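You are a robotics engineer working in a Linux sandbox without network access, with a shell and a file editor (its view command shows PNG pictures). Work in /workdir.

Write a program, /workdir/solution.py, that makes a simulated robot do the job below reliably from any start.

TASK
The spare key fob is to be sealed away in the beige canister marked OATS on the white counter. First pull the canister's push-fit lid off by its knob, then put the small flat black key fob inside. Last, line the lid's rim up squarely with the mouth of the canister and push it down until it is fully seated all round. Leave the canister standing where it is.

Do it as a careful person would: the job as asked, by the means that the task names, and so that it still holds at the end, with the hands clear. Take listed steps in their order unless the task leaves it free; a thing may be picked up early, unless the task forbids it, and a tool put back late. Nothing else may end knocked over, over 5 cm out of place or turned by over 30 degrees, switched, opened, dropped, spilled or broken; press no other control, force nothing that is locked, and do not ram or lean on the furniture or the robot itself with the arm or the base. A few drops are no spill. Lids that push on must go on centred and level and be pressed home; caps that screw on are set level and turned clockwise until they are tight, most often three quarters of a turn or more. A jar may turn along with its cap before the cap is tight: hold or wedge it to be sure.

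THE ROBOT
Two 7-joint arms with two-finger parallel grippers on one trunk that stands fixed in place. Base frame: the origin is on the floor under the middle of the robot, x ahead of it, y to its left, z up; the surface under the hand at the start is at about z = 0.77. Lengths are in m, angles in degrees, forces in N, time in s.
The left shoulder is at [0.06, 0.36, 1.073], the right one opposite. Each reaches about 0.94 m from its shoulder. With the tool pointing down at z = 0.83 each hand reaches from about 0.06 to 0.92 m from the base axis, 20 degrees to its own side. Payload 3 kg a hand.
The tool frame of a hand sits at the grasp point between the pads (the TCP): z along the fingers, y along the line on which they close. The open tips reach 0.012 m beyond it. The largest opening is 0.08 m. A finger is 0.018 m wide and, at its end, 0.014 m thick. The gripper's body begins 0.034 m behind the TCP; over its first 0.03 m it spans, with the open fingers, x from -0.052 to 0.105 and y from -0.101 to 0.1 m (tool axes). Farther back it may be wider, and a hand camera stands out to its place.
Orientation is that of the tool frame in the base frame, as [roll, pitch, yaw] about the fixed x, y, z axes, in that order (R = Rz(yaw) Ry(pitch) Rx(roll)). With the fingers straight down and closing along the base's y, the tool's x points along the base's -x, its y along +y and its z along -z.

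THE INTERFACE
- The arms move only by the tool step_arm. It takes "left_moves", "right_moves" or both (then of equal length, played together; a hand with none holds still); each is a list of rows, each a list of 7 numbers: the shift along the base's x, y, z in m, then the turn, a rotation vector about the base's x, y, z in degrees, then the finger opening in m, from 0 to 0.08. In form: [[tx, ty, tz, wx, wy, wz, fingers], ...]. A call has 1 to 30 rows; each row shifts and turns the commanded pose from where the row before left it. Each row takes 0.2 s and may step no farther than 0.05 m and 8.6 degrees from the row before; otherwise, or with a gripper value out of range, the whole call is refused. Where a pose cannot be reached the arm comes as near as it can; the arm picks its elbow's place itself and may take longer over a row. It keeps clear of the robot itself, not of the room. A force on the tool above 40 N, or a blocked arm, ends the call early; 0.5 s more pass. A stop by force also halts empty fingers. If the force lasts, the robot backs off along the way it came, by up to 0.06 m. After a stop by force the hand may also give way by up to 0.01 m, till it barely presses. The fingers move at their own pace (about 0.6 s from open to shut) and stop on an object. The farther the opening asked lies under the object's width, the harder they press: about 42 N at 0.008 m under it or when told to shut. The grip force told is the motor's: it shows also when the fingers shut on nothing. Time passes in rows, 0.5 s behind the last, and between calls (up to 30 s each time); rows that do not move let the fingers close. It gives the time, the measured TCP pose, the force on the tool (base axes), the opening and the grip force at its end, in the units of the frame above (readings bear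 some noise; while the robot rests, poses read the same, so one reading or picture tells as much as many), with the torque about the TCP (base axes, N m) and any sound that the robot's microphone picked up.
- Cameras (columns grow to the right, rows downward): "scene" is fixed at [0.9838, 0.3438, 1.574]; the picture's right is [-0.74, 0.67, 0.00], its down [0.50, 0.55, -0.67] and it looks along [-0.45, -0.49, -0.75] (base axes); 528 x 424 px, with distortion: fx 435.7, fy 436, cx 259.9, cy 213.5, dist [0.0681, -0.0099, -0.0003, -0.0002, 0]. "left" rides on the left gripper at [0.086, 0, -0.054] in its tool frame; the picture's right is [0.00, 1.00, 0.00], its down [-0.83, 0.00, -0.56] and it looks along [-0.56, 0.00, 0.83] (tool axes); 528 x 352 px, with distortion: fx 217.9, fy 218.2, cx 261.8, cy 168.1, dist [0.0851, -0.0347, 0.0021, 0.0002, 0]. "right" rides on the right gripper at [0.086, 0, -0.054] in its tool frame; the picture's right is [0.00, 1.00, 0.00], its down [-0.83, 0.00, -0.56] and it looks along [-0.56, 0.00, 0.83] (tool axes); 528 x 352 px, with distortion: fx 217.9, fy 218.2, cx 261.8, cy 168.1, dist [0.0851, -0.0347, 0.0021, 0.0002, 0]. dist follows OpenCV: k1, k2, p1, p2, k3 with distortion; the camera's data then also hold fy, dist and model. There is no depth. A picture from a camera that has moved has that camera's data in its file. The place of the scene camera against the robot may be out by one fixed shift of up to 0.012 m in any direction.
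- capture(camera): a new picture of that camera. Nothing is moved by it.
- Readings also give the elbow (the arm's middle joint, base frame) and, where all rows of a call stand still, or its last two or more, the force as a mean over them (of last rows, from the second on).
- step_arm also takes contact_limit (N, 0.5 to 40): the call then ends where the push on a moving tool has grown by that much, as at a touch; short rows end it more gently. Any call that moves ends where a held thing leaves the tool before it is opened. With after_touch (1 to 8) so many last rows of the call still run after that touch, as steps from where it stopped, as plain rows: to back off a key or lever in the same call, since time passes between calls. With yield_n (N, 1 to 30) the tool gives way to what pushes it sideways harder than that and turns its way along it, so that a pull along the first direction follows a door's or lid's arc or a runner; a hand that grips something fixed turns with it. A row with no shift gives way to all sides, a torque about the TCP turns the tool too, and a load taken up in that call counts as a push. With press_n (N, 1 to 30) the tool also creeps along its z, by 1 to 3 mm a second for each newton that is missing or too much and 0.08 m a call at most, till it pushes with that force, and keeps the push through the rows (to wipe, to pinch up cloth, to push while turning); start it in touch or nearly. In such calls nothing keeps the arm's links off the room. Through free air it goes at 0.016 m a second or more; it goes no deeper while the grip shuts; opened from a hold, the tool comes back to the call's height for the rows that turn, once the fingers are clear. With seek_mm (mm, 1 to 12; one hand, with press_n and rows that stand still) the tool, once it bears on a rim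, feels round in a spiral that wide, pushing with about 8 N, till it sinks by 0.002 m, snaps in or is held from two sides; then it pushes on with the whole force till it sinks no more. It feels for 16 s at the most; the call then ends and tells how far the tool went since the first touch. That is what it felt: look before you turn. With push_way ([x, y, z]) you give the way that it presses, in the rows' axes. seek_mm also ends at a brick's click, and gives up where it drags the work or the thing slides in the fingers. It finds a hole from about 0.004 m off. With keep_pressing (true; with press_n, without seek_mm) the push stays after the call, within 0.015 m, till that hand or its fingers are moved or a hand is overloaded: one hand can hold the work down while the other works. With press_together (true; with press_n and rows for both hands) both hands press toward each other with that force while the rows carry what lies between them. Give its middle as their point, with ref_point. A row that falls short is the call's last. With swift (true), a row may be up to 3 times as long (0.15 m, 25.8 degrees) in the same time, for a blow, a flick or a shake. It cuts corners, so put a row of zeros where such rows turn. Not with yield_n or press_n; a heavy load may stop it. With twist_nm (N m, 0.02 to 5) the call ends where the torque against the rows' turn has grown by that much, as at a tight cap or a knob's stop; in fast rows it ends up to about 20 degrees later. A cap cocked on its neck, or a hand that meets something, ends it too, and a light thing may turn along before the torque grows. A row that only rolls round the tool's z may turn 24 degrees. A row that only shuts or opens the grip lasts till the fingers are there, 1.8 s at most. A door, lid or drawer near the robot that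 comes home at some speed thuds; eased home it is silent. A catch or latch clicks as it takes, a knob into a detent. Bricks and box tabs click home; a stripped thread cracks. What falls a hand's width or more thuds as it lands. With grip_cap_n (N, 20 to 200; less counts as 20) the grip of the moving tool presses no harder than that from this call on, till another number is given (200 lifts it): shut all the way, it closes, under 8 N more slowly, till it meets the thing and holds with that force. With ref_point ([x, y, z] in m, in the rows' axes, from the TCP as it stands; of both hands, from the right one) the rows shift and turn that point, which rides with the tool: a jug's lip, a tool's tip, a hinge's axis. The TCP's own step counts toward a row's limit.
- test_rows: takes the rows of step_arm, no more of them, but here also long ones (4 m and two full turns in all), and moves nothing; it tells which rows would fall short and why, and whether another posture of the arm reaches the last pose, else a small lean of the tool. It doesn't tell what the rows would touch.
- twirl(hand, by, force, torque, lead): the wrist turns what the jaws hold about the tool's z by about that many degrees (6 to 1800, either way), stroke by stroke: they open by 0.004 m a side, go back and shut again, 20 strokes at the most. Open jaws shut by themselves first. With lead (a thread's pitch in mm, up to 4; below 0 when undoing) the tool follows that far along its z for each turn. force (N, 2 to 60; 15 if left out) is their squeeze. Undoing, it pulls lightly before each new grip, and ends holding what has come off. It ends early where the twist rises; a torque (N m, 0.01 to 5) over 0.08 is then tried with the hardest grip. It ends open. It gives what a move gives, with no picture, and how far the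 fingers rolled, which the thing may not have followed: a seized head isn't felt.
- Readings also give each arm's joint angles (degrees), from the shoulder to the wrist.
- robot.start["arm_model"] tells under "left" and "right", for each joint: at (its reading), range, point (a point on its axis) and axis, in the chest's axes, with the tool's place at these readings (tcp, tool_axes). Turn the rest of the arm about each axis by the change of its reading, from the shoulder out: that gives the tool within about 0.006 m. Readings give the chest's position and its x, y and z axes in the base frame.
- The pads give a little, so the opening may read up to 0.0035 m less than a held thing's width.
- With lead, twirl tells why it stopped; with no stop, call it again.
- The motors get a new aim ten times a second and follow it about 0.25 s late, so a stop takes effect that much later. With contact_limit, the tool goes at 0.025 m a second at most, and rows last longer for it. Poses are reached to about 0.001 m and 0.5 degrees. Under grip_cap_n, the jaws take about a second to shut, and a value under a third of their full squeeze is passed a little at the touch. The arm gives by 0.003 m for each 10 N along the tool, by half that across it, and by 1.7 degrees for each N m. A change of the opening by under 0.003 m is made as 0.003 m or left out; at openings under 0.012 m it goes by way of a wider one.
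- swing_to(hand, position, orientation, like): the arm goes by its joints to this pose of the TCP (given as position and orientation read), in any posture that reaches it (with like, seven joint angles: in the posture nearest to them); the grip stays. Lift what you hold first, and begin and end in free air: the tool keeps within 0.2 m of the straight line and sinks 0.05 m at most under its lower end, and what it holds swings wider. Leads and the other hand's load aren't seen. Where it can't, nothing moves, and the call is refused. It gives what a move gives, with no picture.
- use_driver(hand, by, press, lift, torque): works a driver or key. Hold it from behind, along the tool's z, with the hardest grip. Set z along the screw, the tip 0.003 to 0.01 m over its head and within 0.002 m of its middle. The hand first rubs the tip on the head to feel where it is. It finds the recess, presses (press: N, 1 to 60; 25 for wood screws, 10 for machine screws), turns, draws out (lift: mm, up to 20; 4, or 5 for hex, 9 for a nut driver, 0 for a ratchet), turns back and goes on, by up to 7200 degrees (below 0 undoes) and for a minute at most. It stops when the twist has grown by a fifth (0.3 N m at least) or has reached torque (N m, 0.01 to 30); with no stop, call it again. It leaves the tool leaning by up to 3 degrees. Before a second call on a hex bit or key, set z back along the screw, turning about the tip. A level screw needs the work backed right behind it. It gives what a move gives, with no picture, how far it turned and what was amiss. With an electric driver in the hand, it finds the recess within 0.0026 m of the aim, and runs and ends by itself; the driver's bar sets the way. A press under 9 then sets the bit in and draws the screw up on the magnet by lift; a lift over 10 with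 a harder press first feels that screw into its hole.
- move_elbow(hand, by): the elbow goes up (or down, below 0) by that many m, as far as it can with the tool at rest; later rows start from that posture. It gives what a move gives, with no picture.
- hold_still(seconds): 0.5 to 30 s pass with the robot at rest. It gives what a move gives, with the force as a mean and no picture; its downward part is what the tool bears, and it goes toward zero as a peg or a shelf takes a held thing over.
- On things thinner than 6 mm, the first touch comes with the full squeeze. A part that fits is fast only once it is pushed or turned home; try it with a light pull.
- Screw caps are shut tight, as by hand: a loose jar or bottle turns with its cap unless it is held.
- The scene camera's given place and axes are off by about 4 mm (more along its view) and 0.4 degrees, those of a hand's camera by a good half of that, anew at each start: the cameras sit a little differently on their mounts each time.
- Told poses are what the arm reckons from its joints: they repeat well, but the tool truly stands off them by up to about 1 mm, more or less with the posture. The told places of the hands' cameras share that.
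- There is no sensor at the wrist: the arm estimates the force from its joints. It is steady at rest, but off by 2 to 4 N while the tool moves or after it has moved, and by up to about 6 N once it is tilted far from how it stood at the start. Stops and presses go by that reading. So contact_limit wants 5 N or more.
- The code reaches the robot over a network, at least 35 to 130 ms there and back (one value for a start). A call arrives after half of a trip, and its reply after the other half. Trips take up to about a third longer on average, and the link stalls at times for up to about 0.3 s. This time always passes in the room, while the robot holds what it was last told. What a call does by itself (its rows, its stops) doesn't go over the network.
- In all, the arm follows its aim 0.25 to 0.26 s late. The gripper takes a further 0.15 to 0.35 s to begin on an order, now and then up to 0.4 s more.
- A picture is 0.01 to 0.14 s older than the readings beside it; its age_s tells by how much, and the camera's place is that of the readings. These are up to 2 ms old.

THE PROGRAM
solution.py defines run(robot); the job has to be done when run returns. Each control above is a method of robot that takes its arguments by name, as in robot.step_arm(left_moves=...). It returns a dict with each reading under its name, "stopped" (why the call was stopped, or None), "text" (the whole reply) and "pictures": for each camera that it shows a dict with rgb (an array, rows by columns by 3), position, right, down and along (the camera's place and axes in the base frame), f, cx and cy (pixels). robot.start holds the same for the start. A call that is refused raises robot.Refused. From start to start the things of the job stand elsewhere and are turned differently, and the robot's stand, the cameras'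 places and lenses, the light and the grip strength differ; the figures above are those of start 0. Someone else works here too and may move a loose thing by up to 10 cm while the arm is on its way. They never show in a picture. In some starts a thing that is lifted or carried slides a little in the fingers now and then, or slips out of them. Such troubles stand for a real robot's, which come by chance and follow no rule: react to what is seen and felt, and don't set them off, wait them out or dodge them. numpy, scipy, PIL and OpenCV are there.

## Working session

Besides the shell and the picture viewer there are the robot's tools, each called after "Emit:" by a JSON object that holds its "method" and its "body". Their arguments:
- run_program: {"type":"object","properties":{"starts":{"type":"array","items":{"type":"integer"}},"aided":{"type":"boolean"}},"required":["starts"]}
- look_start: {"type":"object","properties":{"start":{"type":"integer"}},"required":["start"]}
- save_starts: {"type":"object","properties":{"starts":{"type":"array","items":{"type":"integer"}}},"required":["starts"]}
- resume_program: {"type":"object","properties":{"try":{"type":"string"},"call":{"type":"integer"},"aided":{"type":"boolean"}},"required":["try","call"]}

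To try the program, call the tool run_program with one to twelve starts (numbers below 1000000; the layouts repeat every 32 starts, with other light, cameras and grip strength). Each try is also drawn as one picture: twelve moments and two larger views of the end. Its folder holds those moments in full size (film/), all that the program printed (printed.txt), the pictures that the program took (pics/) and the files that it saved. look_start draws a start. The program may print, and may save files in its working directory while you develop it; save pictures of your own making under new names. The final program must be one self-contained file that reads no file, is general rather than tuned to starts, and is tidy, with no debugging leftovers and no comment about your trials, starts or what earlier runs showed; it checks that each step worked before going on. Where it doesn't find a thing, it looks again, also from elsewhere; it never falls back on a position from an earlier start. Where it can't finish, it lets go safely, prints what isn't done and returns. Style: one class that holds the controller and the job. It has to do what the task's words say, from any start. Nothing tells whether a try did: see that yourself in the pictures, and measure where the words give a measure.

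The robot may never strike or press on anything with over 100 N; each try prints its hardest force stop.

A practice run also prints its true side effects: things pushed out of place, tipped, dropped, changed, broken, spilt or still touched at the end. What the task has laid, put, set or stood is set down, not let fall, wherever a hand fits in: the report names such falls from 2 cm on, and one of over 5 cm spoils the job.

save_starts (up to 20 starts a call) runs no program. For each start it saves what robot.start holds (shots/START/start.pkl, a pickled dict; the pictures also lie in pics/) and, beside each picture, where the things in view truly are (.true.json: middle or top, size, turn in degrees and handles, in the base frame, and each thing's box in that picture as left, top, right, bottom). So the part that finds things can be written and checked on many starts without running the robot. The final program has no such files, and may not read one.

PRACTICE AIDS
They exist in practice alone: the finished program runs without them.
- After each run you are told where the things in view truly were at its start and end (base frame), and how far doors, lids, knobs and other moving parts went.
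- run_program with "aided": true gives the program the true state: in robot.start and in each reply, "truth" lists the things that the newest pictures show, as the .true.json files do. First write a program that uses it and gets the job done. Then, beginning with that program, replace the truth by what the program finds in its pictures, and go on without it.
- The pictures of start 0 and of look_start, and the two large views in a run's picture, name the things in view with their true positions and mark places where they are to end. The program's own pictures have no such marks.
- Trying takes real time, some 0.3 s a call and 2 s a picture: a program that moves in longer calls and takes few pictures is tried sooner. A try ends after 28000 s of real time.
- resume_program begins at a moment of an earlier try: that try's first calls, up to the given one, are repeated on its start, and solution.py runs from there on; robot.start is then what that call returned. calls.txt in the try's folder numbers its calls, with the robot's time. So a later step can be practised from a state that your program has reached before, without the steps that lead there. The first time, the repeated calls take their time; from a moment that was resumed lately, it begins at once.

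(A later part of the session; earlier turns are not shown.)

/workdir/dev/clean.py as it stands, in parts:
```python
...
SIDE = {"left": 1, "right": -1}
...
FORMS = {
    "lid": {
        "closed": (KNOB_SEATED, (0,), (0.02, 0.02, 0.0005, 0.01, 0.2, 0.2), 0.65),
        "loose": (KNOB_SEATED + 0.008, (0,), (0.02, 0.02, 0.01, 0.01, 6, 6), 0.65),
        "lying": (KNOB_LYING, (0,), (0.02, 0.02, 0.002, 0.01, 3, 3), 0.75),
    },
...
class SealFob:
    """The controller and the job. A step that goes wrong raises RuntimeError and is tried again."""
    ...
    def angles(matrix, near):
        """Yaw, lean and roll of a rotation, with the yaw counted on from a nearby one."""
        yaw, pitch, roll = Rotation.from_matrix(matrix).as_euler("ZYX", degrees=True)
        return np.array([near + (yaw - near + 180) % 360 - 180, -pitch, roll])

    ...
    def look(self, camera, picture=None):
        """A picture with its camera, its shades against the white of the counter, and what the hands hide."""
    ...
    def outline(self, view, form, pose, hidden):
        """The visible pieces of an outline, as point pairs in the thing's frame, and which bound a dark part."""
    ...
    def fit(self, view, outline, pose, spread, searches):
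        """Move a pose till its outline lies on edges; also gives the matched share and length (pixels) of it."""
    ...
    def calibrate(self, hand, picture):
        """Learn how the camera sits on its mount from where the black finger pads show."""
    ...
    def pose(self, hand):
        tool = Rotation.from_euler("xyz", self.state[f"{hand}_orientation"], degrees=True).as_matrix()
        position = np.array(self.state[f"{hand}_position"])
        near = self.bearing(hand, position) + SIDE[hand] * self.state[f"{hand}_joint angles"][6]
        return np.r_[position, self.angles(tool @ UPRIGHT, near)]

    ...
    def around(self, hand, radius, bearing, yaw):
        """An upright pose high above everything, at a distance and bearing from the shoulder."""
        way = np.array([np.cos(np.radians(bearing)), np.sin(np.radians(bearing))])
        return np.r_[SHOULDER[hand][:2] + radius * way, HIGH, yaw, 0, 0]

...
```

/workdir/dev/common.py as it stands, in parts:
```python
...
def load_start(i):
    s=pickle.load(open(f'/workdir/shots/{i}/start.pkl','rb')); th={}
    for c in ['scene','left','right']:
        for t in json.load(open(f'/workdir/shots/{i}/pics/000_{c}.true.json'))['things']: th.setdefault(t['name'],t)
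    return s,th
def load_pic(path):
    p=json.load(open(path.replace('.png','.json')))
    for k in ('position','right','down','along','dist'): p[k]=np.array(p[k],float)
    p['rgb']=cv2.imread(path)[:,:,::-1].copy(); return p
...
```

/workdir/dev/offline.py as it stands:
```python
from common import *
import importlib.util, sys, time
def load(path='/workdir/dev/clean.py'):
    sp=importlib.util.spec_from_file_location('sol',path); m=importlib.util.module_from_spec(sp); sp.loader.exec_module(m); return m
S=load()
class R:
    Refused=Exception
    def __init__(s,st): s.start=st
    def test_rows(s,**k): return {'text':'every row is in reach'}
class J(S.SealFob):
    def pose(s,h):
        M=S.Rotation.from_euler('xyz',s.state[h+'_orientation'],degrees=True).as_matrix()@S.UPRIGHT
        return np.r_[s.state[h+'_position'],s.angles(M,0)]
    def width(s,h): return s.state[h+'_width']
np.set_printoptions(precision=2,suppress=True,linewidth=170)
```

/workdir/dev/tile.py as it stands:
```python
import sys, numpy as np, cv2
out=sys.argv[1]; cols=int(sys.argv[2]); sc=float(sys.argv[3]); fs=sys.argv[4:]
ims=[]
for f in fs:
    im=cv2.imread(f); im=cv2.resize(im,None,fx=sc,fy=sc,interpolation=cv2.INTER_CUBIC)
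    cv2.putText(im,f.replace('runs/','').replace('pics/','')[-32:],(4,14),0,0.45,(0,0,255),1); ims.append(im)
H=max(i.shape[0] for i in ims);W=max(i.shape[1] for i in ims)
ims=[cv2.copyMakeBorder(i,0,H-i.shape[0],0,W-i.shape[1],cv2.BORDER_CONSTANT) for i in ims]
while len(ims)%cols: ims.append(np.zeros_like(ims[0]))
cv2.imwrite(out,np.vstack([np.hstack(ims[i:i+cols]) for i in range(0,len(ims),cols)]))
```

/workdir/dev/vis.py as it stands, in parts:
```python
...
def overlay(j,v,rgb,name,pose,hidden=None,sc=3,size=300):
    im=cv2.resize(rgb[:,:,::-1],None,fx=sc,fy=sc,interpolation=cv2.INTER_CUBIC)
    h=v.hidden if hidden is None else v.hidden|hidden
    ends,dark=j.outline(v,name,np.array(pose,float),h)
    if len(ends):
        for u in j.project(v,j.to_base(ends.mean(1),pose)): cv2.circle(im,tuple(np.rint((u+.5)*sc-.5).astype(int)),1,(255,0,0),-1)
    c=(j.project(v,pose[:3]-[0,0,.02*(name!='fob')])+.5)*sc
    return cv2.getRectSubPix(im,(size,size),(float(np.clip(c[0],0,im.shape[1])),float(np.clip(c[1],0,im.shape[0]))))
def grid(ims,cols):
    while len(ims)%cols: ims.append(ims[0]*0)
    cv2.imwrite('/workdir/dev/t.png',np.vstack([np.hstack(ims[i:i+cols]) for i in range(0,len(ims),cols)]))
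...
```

View /workdir/runs/008_start0/film.png

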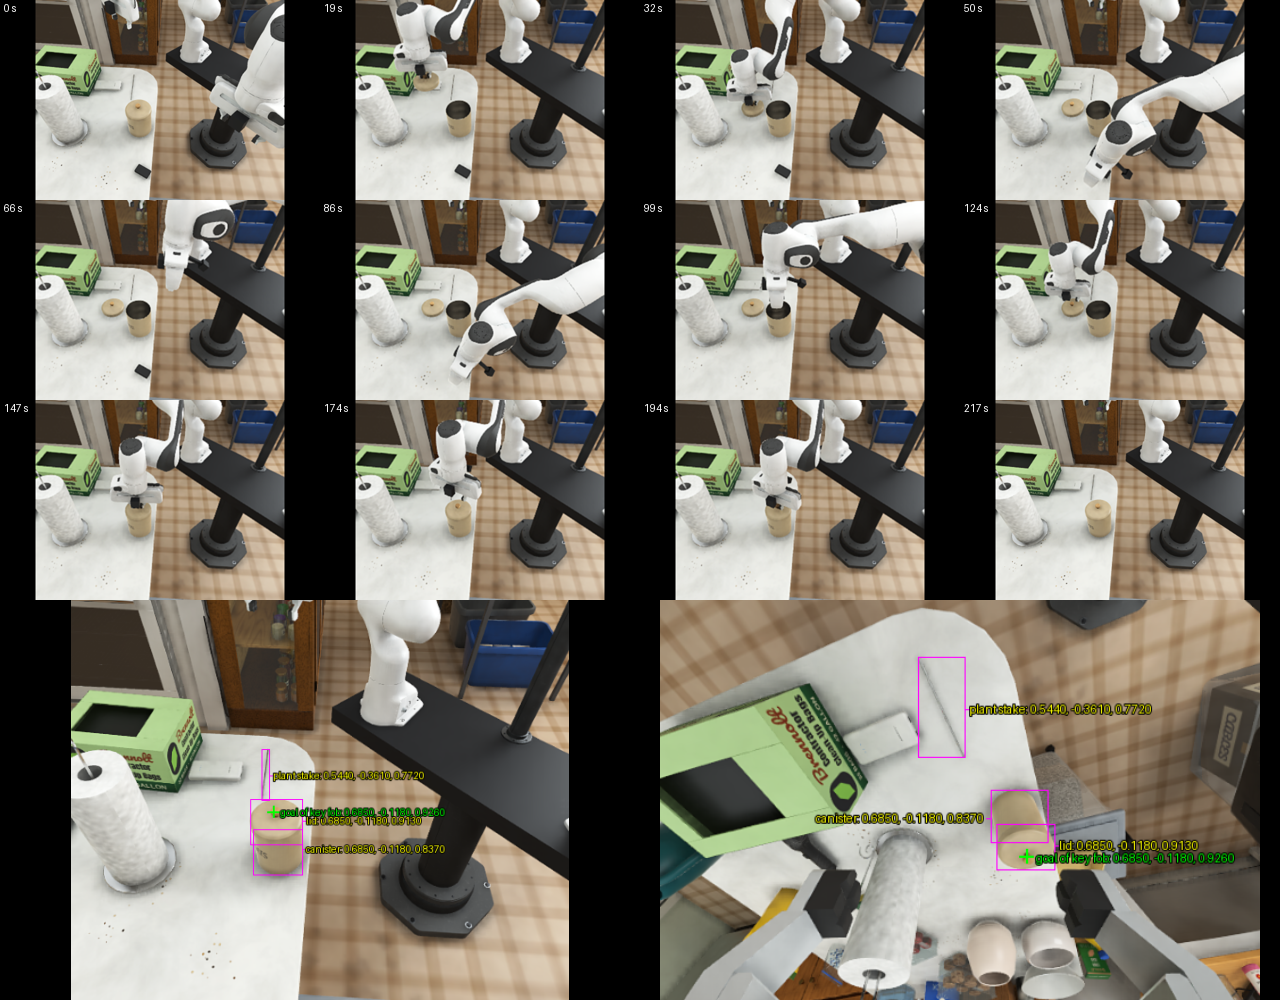

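```bash
cd /workdir/runs/008_start5 && cut -c1-230 log.txt | grep -v capture | sed -e 's/c(0[^)]*)//' | sed -n 18,100p; ls ../008_start0/pics | tr '\n' ' '
```

```text
  CHOOSE set the lid down {'right': 1.66}
    -> right [0.7140 -0.2522 0.8119|5.1 -0.3 -0.1] [0.578 4.31 ]
15   20s r 9  [0.7151 -0.2520 0.9904|5.4 -0.2 -0.4] F [-1.9, 0.4, -1.8] w 0.0194 q7 5.4    l(0.715 -0.251 0.971 t0) k(0.697 0.010 0.776 t0)
16   26s r 30 c [0.7151 -0.2518 0.8436|5.0 -0.0 0.1] F [0.1, 0.9, 0.3] w 0.0194 q7 6.2    l(0.715 -0.251 0.824 t0) k(0.697 0.010 0.776 t0)
17   28s r 5 c [0.7147 -0.2521 0.8186|5.0 -0.0 0.1] F [-0.1, 0.0, 1.4] w 0.0194 q7 6.3    l(0.715 -0.251 0.799 t0) k(0.697 0.010 0.776 t0)
18   30s r 6 c [0.7151 -0.2520 0.8118|4.9 0.1 0.0] F [-0.1, 0.1, 6.1] w 0.0194 q7 6.4    l(0.715 -0.251 0.792 t0) k(0.697 0.010 0.776 t0)
19   31s r 1  [0.7151 -0.2520 0.8118|4.9 -0.0 0.0] F [-1.0, 0.8, 1.4] w 0.0254 q7 6.3    l(0.715 -0.251 0.792 t0) k(0.697 0.010 0.776 t0)
20   34s r 9  [0.7143 -0.2525 0.9859|4.9 -0.4 -0.2] F [-0.2, 0.3, 0.3] w 0.0254 q7 5.7    l(0.715 -0.251 0.792 t0) k(0.697 0.010 0.776 t0)
21   34s r 1  [0.7153 -0.2518 0.9903|4.9 0.2 0.0] F [-1.3, 1.0, -0.1] w 0.0254 q7 5.6    l(0.715 -0.251 0.792 t0) k(0.697 0.010 0.776 t0)
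    see lid lying right [0.7159 -0.2516 0.8085|4.9 -0.8 0.2] 246/246 err mm [ 0.9 -0.6 -0.5]
    see canister open left [0.5472 -0.1807 0.9049|0.0 0.0 0.0] 292/292 err mm [ 1.2  0.3 -0.1]
  CHOOSE take the fob {'left': 0.92, 'right': 0.53}
    -> right [0.6980 0.0106 0.7840|67.9 0.0 0.0] [  0.655 -37.741]
26   42s r 24  [0.6979 0.0089 0.9910|67.8 -0.1 0.1] F [-0.9, 0.6, 0.3] w 0.0799 q7 -34.7    l(0.715 -0.251 0.792 t0) k(0.697 0.010 0.776 t0)
    see fob flat right [0.6970 0.0089 0.7760|68.1 0.0 -0.0] 149/149 err mm [ 0.  -1.1  0. ]
28   50s r 30 c [0.6969 0.0099 0.8428|68.3 -0.2 0.1] F [-0.8, 0.6, 1.3] w 0.0799 q7 -34.1    l(0.715 -0.251 0.792 t0) k(0.697 0.010 0.776 t0)
29   52s r 6 c [0.6977 0.0100 0.8142|68.3 -0.2 0.1] F [-0.1, -0.1, 1.6] w 0.0799 q7 -34.0    l(0.715 -0.251 0.792 t0) k(0.697 0.010 0.776 t0)
    see fob flat right [0.6970 0.0091 0.7759|68.3 -0.0 -0.0] 146/146 err mm [-0.  -0.9 -0.1]
31   54s r 7 c [0.6967 0.0092 0.7839|68.3 -0.2 0.1] F [0.9, 1.0, 2.2] w 0.0799 q7 -33.8    l(0.715 -0.251 0.792 t0) k(0.697 0.010 0.776 t0)
35   59s r 16  [0.4809 -0.3595 1.1994|25.1 0.1 0.1] F [-0.7, 1.3, -0.4] w 0.0799 q7 -23.2    l(0.715 -0.251 0.792 t0) k(0.697 0.010 0.776 t0)
36   61s l 7  [0.6592 0.1987 1.1985|-15.2 -0.2 -0.1] F [-0.6, 0.7, 0.9] w 0.0799 q7 -0.5    l(0.715 -0.251 0.792 t0) k(0.697 0.010 0.776 t0)
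38   64s l 7  [0.5349 -0.0359 1.2013|-39.6 0.1 -0.0] F [-0.7, 0.3, 1.9] w 0.0799 q7 1.5    l(0.715 -0.251 0.792 t0) k(0.697 0.010 0.776 t0)
39   66s l 1  [0.5337 -0.0392 1.2001|-40.1 0.1 -0.0] F [-0.2, 1.1, 1.8] w 0.0799 q7 1.3    l(0.715 -0.251 0.792 t0) k(0.697 0.010 0.776 t0)
    see fob flat left [0.6982 0.0111 0.7760|68.8 -0.0 -0.0] 85/168 err mm [1.2 1.1 0. ]
41   73s r 30  [0.5217 -0.2855 1.1156|33.3 0.4 0.0] F [0.4, -0.4, -0.7] w 0.0799 q7 -24.0    l(0.715 -0.251 0.792 t0) k(0.697 0.010 0.776 t0)
42   81s r 30  [0.5636 -0.2106 1.0324|42.3 0.5 -0.2] F [-0.8, -0.3, 1.8] w 0.0799 q7 -18.3    l(0.715 -0.251 0.792 t0) k(0.697 0.010 0.776 t0)
43   89s r 30  [0.6061 -0.1354 0.9480|50.7 0.2 0.2] F [-1.2, 0.4, 1.2] w 0.0799 q7 1.7    l(0.715 -0.251 0.792 t0) k(0.697 0.010 0.776 t0)
44   95s r 30  [0.6478 -0.0601 0.8638|59.9 0.1 0.1] F [-0.9, -0.1, 1.2] w 0.0799 q7 -2.3    l(0.715 -0.251 0.792 t0) k(0.697 0.010 0.776 t0)
45   101s r 30  [0.6840 0.0041 0.7908|67.2 0.4 -0.1] F [-0.6, -0.7, 1.2] w 0.0799 q7 -6.2    l(0.715 -0.251 0.792 t0) k(0.697 0.010 0.776 t0)
46   102s r 5  [0.6839 0.0042 0.7909|67.2 0.4 -0.1] F [-0.7, -0.7, 1.2] w 0.0799 q7 -6.2    l(0.715 -0.251 0.792 t0) k(0.697 0.010 0.776 t0)
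47   103s r 5  [0.6839 0.0042 0.7909|67.2 0.4 -0.1] F [-0.7, -0.6, 1.2] w 0.0799 q7 -6.2    l(0.715 -0.251 0.792 t0) k(0.697 0.010 0.776 t0)
48   104s r 5  [0.6850 0.0042 0.7909|67.2 0.4 -0.1] F [-1.0, -0.5, 0.9] w 0.0799 q7 -6.4    l(0.715 -0.251 0.792 t0) k(0.697 0.010 0.776 t0)
TROUBLE RuntimeError: the right hand fell short ['run', 'put_fob_in', 'take', 'go']
49   105s r 0  [0.6850 0.0041 0.7909|67.2 0.4 -0.1] F [-1.0, -0.4, 0.9] w 0.0799 q7 -6.4    l(0.715 -0.251 0.792 t0) k(0.697 0.010 0.776 t0)
50   109s l 10  [0.4803 0.3588 1.1998|-24.9 -0.1 0.1] F [-0.7, 1.2, 0.6] w 0.0799 q7 -20.1    l(0.715 -0.251 0.792 t0) k(0.697 0.010 0.776 t0)
51   110s r 16  [0.6852 0.0037 0.9553|67.2 0.4 -0.1] F [-1.2, 0.0, 0.9] w 0.0799 q7 -6.6    l(0.715 -0.251 0.792 t0) k(0.697 0.010 0.776 t0)
52   113s r 11  [0.4795 -0.3603 1.1984|25.2 0.1 0.1] F [0.1, 1.5, -0.4] w 0.0799 q7 26.5    l(0.715 -0.251 0.792 t0) k(0.697 0.010 0.776 t0)
    see fob flat left [0.6983 0.0100 0.7760|67.5 -0.0 0.0] 62/120 err mm [ 1.3 -0.   0. ]
    see canister open right [0.5469 -0.1813 0.9049|0.0 -0.1 0.0] 223/223 err mm [ 0.9 -0.3 -0.1]
  CHOOSE take the fob {'left': 0.92, 'right': 0.37}
    -> right [0.6983 0.0100 0.7840|67.5 0.0 0.0] [  0.655 -37.375]
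57   119s r 12  [0.6985 0.0093 0.9910|67.1 -0.1 0.2] F [-1.3, -0.4, 1.3] w 0.0799 q7 -45.0    l(0.715 -0.251 0.792 t0) k(0.697 0.010 0.776 t0)
    see fob flat right [0.6967 0.0095 0.7760|68.2 0.0 -0.0] 150/150 err mm [-0.3 -0.5  0. ]
59   125s r 30 c [0.6957 0.0098 0.8442|67.9 -0.1 -0.1] F [0.5, -0.2, 1.4] w 0.0799 q7 -47.4    l(0.715 -0.251 0.792 t0) k(0.697 0.010 0.776 t0)
60   127s r 6 c [0.6948 0.0091 0.8152|68.3 -0.1 -0.2] F [-0.5, 0.0, 1.3] w 0.0799 q7 -48.0    l(0.715 -0.251 0.792 t0) k(0.697 0.010 0.776 t0)
64   132s r 15  [0.4804 -0.3602 1.1992|24.8 0.1 -0.1] F [1.2, 0.6, -0.2] w 0.0799 q7 -9.7    l(0.715 -0.251 0.792 t0) k(0.697 0.010 0.776 t0)
65   133s l 7  [0.6588 0.1986 1.2001|-15.2 0.1 -0.3] F [-0.2, 2.9, 1.2] w 0.0799 q7 -0.8    l(0.715 -0.251 0.792 t0) k(0.697 0.010 0.776 t0)
67   136s l 7  [0.5359 -0.0358 1.2003|-39.9 -0.1 -0.1] F [-0.9, 0.0, -0.6] w 0.0799 q7 0.8    l(0.715 -0.251 0.792 t0) k(0.697 0.010 0.776 t0)
68   138s l 1  [0.5334 -0.0393 1.1999|-39.9 -0.1 -0.1] F [1.5, -1.2, 0.9] w 0.0799 q7 1.2    l(0.715 -0.251 0.792 t0) k(0.697 0.010 0.776 t0)
    see fob flat left [0.6985 0.0097 0.7760|68.6 -0.0 -0.0] 84/168 err mm [ 1.5 -0.3  0. ]
70   145s r 30 c [0.5344 -0.2675 1.0951|35.9 0.2 -0.2] F [0.1, -0.1, 1.9] w 0.0799 q7 -17.0    l(0.715 -0.251 0.792 t0) k(0.697 0.010 0.776 t0)
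71   152s r 30 c [0.5886 -0.1745 0.9896|46.9 0.3 0.1] F [-1.2, -0.3, 1.5] w 0.0799 q7 -9.3    l(0.715 -0.251 0.792 t0) k(0.697 0.010 0.776 t0)
72   159s r 30 c [0.6426 -0.0816 0.8851|58.0 0.2 -0.0] F [-0.3, 0.5, 1.1] w 0.0799 q7 -3.7    l(0.715 -0.251 0.792 t0) k(0.697 0.010 0.776 t0)
73   165s r 30 c [0.6894 0.0012 0.7903|68.2 0.4 -0.2] F [0.2, 0.1, 2.4] w 0.0799 q7 -8.0    l(0.715 -0.251 0.792 t0) k(0.697 0.010 0.776 t0)
TROUBLE RuntimeError: the hand met something on its way to the fob ['run', 'put_fob_in', 'take']
74   166s r 0  [0.6895 0.0012 0.7903|68.2 0.4 -0.2] F [0.2, 0.1, 2.4] w 0.0799 q7 -8.0    l(0.715 -0.251 0.792 t0) k(0.697 0.010 0.776 t0)
75   170s l 10  [0.4809 0.3601 1.1994|-25.1 0.1 0.3] F [-1.8, 1.2, 1.8] w 0.0799 q7 -19.7    l(0.715 -0.251 0.792 t0) k(0.697 0.010 0.776 t0)
76   172s r 16  [0.6900 -0.0000 0.9548|68.1 0.5 -0.3] F [-1.0, 0.3, 0.3] w 0.0799 q7 -8.2    l(0.715 -0.251 0.792 t0) k(0.697 0.010 0.776 t0)
77   174s r 11  [0.4792 -0.3605 1.2005|24.9 0.2 0.2] F [0.0, 0.8, 0.7] w 0.0799 q7 26.7    l(0.715 -0.251 0.792 t0) k(0.697 0.010 0.776 t0)
    see fob flat left [0.6986 0.0105 0.7760|67.3 -0.0 0.0] 62/120 err mm [1.6 0.5 0. ]
    see canister open right [0.5467 -0.1814 0.9049|0.0 -0.0 0.0] 209/209 err mm [ 0.7 -0.4 -0.1]
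  CHOOSE take the fob {'left': 0.92, 'right': 0.37}
    -> right [0.6986 0.0105 0.7840|67.3 0.0 0.0] [  0.655 -37.136]
82   180s r 12  [0.6992 0.0098 0.9896|67.1 -0.1 0.1] F [1.1, -1.2, 0.0] w 0.0799 q7 -44.9    l(0.715 -0.251 0.792 t0) k(0.697 0.010 0.776 t0)
    see fob flat right [0.6974 0.0098 0.7760|68.1 0.0 -0.0] 151/151 err mm [ 0.4 -0.2  0. ]
84   187s r 30 c [0.6961 0.0111 0.8434|68.1 -0.1 -0.2] F [-0.9, 0.0, 0.8] w 0.0799 q7 -47.5    l(0.715 -0.251 0.792 t0) k(0.697 0.010 0.776 t0)
85   189s r 6 c [0.6955 0.0103 0.8145|68.1 -0.1 -0.2] F [-1.1, 0.9, 1.9] w 0.0799 q7 -47.7    l(0.715 -0.251 0.792 t0) k(0.697 0.010 0.776 t0)
89   193s r 15  [0.4788 -0.3601 1.1989|25.4 0.1 0.1] F [-0.2, 0.6, 0.6] w 0.0799 q7 -10.3    l(0.715 -0.251 0.792 t0) k(0.697 0.010 0.776 t0)
90   196s l 7  [0.6568 0.2006 1.2017|-14.9 0.3 -0.0] F [-0.6, 0.2, -0.5] w 0.0799 q7 -0.7    l(0.715 -0.251 0.792 t0) k(0.697 0.010 0.776 t0)
91   197s l 1  [0.6596 0.1984 1.1989|-14.9 -0.2 -0.0] F [-0.4, 2.0, 1.8] w 0.0799 q7 -0.6    l(0.715 -0.251 0.792 t0) k(0.697 0.010 0.776 t0)
93   199s l 7  [0.5351 -0.0388 1.2000|-40.0 -0.2 0.3] F [-0.6, 0.9, 1.0] w 0.0799 q7 1.1    l(0.715 -0.251 0.792 t0) k(0.697 0.010 0.776 t0)
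    see fob flat left [0.6984 0.0109 0.7760|68.5 -0.0 -0.0] 85/168 err mm [1.4 0.9 0. ]
95   206s r 30 c [0.5336 -0.2666 1.0944|36.0 -0.1 -0.1] F [0.8, -0.7, 1.2] w 0.0799 q7 -17.0    l(0.715 -0.251 0.792 t0) k(0.697 0.010 0.776 t0)
96   214s r 30 c [0.5875 -0.1735 0.9891|46.8 0.1 -0.2] F [-0.7, -0.2, 1.0] w 0.0799 q7 -9.3    l(0.715 -0.251 0.792 t0) k(0.697 0.010 0.776 t0)
97   220s r 30 c [0.6419 -0.0816 0.8844|57.5 0.2 -0.1] F [-1.9, 0.2, 1.0] w 0.0799 q7 -3.3    l(0.715 -0.251 0.792 t0) k(0.697 0.010 0.776 t0)
98   226s r 30 c [0.6888 -0.0003 0.7927|67.0 0.1 -0.1] F [-0.5, 0.1, 1.9] w 0.0799 q7 -6.8    l(0.715 -0.251 0.792 t0) k(0.697 0.010 0.776 t0)
TROUBLE RuntimeError: the hand met something on its way to the fob ['run', 'put_fob_in', 'take']
99   228s r 0  [0.6886 -0.0002 0.7928|67.0 0.1 -0.1] F [-0.5, 0.0, 1.9] w 0.0799 q7 -6.8    l(0.715 -0.251 0.792 t0) k(0.697 0.010 0.776 t0)
100   231s l 10  [0.4793 0.3597 1.1999|-25.1 0.2 0.1] F [-0.3, 0.3, 0.6] w 0.0799 q7 -19.3    l(0.715 -0.251 0.792 t0) k(0.697 0.010 0.776 t0)
101   233s r 16  [0.6894 -0.0015 0.9520|67.0 0.1 -0.1] F [-0.1, -0.8, 0.0] w 0.0799 q7 -7.4    l(0.715 -0.251 0.792 t0) k(0.697 0.010 0.776 t0)
102   235s r 11  [0.4799 -0.3595 1.1993|24.8 0.1 0.2] F [0.4, 1.7, -1.4] w 0.0799 q7 24.8    l(0.715 -0.251 0.792 t0) k(0.697 0.010 0.776 t0)
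    see fob flat left [0.6984 0.0103 0.7760|66.5 -0.0 0.0] 62/120 err mm [ 1.4  0.3 -0. ]
    see canister open right [0.5472 -0.1816 0.9049|0.0 -0.1 0.0] 196/196 err mm [ 1.2 -0.6 -0.1]
000_left.json 000_left.png 000_right.json 000_right.png 000_scene.json 000_scene.png 005_right.json 005_right.png 007_right.json 007_right.png 009_right.json 009_right.png 015_right.json 015_right.png 027_right.json 027_right.png 028_right.json 028_right.png 036_left.json 036_left.png 040_left.json 040_left.png 042_left.json 042_left.png 043_right.json 043_right.png 044_scene.json 044_scene.png 046_left.json 046_left.png 049_left.json 049_left.png 070_left.json 070_left.png 072_left.json 072_left.png 075_left.json 075_left.png 078_left.json 078_left.png 084_right.json 084_right.png 087_right.json 087_right.png 089_right.json 089_right.png 095_right.json 095_right.png 098_right.json 098_right.png 117_right.json 117_right.png 133_right.json 133_right.png 136_right.json 136_right.png 140_right.json 140_right.png 142_right.json 142_right.png 144_right.json 144_right.png 150_right.json 150_right.png 151_right.json 151_right.png 167_right.json 167_right.png 181_right.json 181_right.png 
```

```bash
cd /workdir/dev && ls ../runs/008_start5/pics/*.png | head -20 | tr '\n' ' '; python tile.py t2.png 3 0.9 ../runs/008_start0/pics/{040,042}_left.png $(ls ../runs/008_start5/pics/*_right.png | sed -n '8,10p') ../runs/008_start0/pics/078_left.png
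```

```text
../runs/008_start5/pics/000_left.png ../runs/008_start5/pics/000_right.png ../runs/008_start5/pics/000_scene.png ../runs/008_start5/pics/005_right.png ../runs/008_start5/pics/007_right.png ../runs/008_start5/pics/009_right.png ../runs/008_start5/pics/015_right.png ../runs/008_start5/pics/027_right.png ../runs/008_start5/pics/028_right.png ../runs/008_start5/pics/029_left.png ../runs/008_start5/pics/033_right.png ../runs/008_start5/pics/037_right.png ../runs/008_start5/pics/039_right.png ../runs/008_start5/pics/040_left.png ../runs/008_start5/pics/041_scene.png ../runs/008_start5/pics/045_left.png ../runs/008_start5/pics/048_left.png ../runs/008_start5/pics/067_left.png ../runs/008_start5/pics/068_right.png ../runs/008_start5/pics/069_right.png 
```

View /workdir/dev/t2.png

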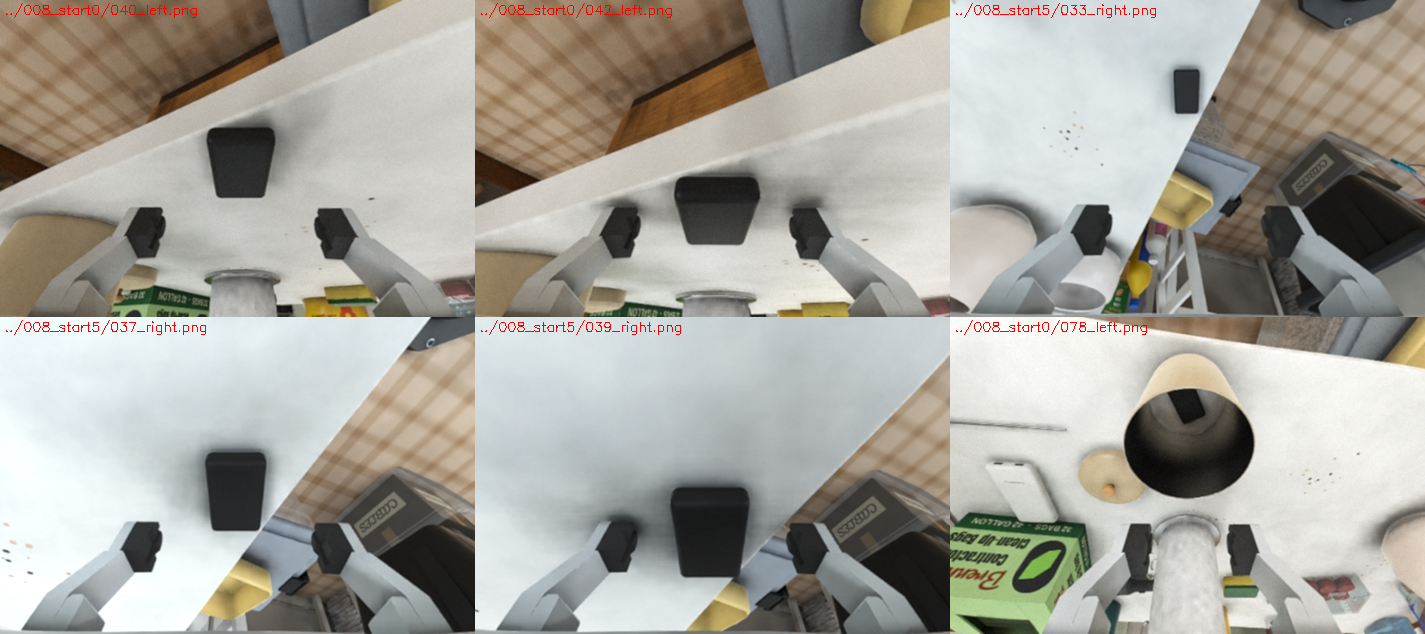

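```bash
cd /workdir/dev && cat common.py; cat > rp.py <<'E'
from vis import *
import glob, os, re, ast
def job_at(path, width=.08):
    """a job whose hand stands where the picture was taken"""
    pic=load_pic(path); hand=os.path.basename(path).split('_')[1].split('.')[0]
    st=load_start(0)[0]; j=S.SealFob(R(st))
    poses={h:j.around(h,.2,60*S.SIDE[h],0) for h in S.SIDE}
    if hand in S.SIDE:
        A=np.array([pic['right'],pic['down'],pic['along']]).T; c,s=np.cos(np.radians(34)),np.sin(np.radians(34))
        T=A@np.array([[0,1,0],[-c,0,-s],[-s,0,c]]); M=T@S.UPRIGHT; u,_,vt=np.linalg.svd(M); M=u@vt
        poses[hand]=np.r_[np.array(pic['position'])-M@S.CAMERA,j.angles(M,0)]
    j.pose=lambda h:poses[h]; j.width=lambda h:width
    d=os.path.dirname(path); 
    if hand in S.SIDE:
        p0=load_pic(d+f'/000_{hand}.png'); A=np.array([p0['right'],p0['down'],p0['along']]).T
        M=A@np.array([[0,1,0],[-c,0,-s],[-s,0,c]])@S.UPRIGHT; u,_,vt=np.linalg.svd(M); M=u@vt
        keep=poses[hand]; poses[hand]=np.r_[np.array(p0['position'])-M@S.CAMERA,j.angles(M,0)]; j.width=lambda h:.08
        j.calibrate(hand,p0); poses[hand]=keep; j.width=lambda h:width
    return j,j.look(hand,pic),pic
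E
cat > t_fob.py <<'E'
from rp import *
ims=[]
for path,fob in [('008_start0/pics/040_left',(.807,.054,108)),('008_start0/pics/042_left',(.807,.054,108)),('008_start5/pics/037_right',(.697,.01,69)),('008_start5/pics/039_right',(.697,.01,69))]:
    j,v,pic=job_at('../runs/'+path+'.png'); p=np.array([*fob[:2],.776,fob[2],0,0])
    q,sh,m=j.fit(v,lambda at:j.outline(v,'flat',at,v.hidden),p,S.FORMS['fob']['flat'][2],(9,6,4,2.5,2.5,2.5)); print(j.pose(v.camera),q,sh,m)
    ims.append(overlay(j,v,pic['rgb'],'flat',q,sc=3,size=360))
grid(ims,4)
E
python t_fob.py
```

```text
import pickle, json, glob, os, numpy as np, cv2
def load_start(i):
    s=pickle.load(open(f'/workdir/shots/{i}/start.pkl','rb')); th={}
    for c in ['scene','left','right']:
        for t in json.load(open(f'/workdir/shots/{i}/pics/000_{c}.true.json'))['things']: th.setdefault(t['name'],t)
    return s,th
def load_pic(path):
    p=json.load(open(path.replace('.png','.json')))
    for k in ('position','right','down','along','dist'): p[k]=np.array(p[k],float)
    p['rgb']=cv2.imread(path)[:,:,::-1].copy(); return p
def proj(p,P):
    M=np.array([p['right'],p['down'],p['along']]); q=(np.asarray(P)-p['position'])@M.T
    x,y=q[...,0]/q[...,2],q[...,1]/q[...,2]; k1,k2,p1,p2,k3=p['dist']; r=x*x+y*y; g=1+k1*r+k2*r*r+k3*r**3
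    return np.stack([p['f']*(x*g+2*p1*x*y+p2*(r+2*x*x))+p['cx'],p['fy']*(y*g+p1*(r+2*y*y)+2*p2*x*y)+p['cy']],-1)
[  0.81   0.05   0.82 -72.29  15.35   0.03] [  0.81   0.05   0.78 108.2    0.01  -0.  ] 0.8623123663477701 227.67944737489552
[  0.81   0.05   0.79 -71.8   15.36   0.04] [  0.81   0.05   0.78 108.44   0.02  -0.  ] 0.6571362958322321 168.80114835293983
[ 0.7   0.01  0.82 68.31 -0.04  0.07] [ 0.7   0.01  0.78 68.35 -0.    0.  ] 0.8891314445729444 248.89583138629848
[ 0.7   0.01  0.78 68.31 -0.02  0.06] [ 0.7   0.01  0.78 68.29 -0.02 -0.  ] 0.7258192343794944 226.2399788013942
```

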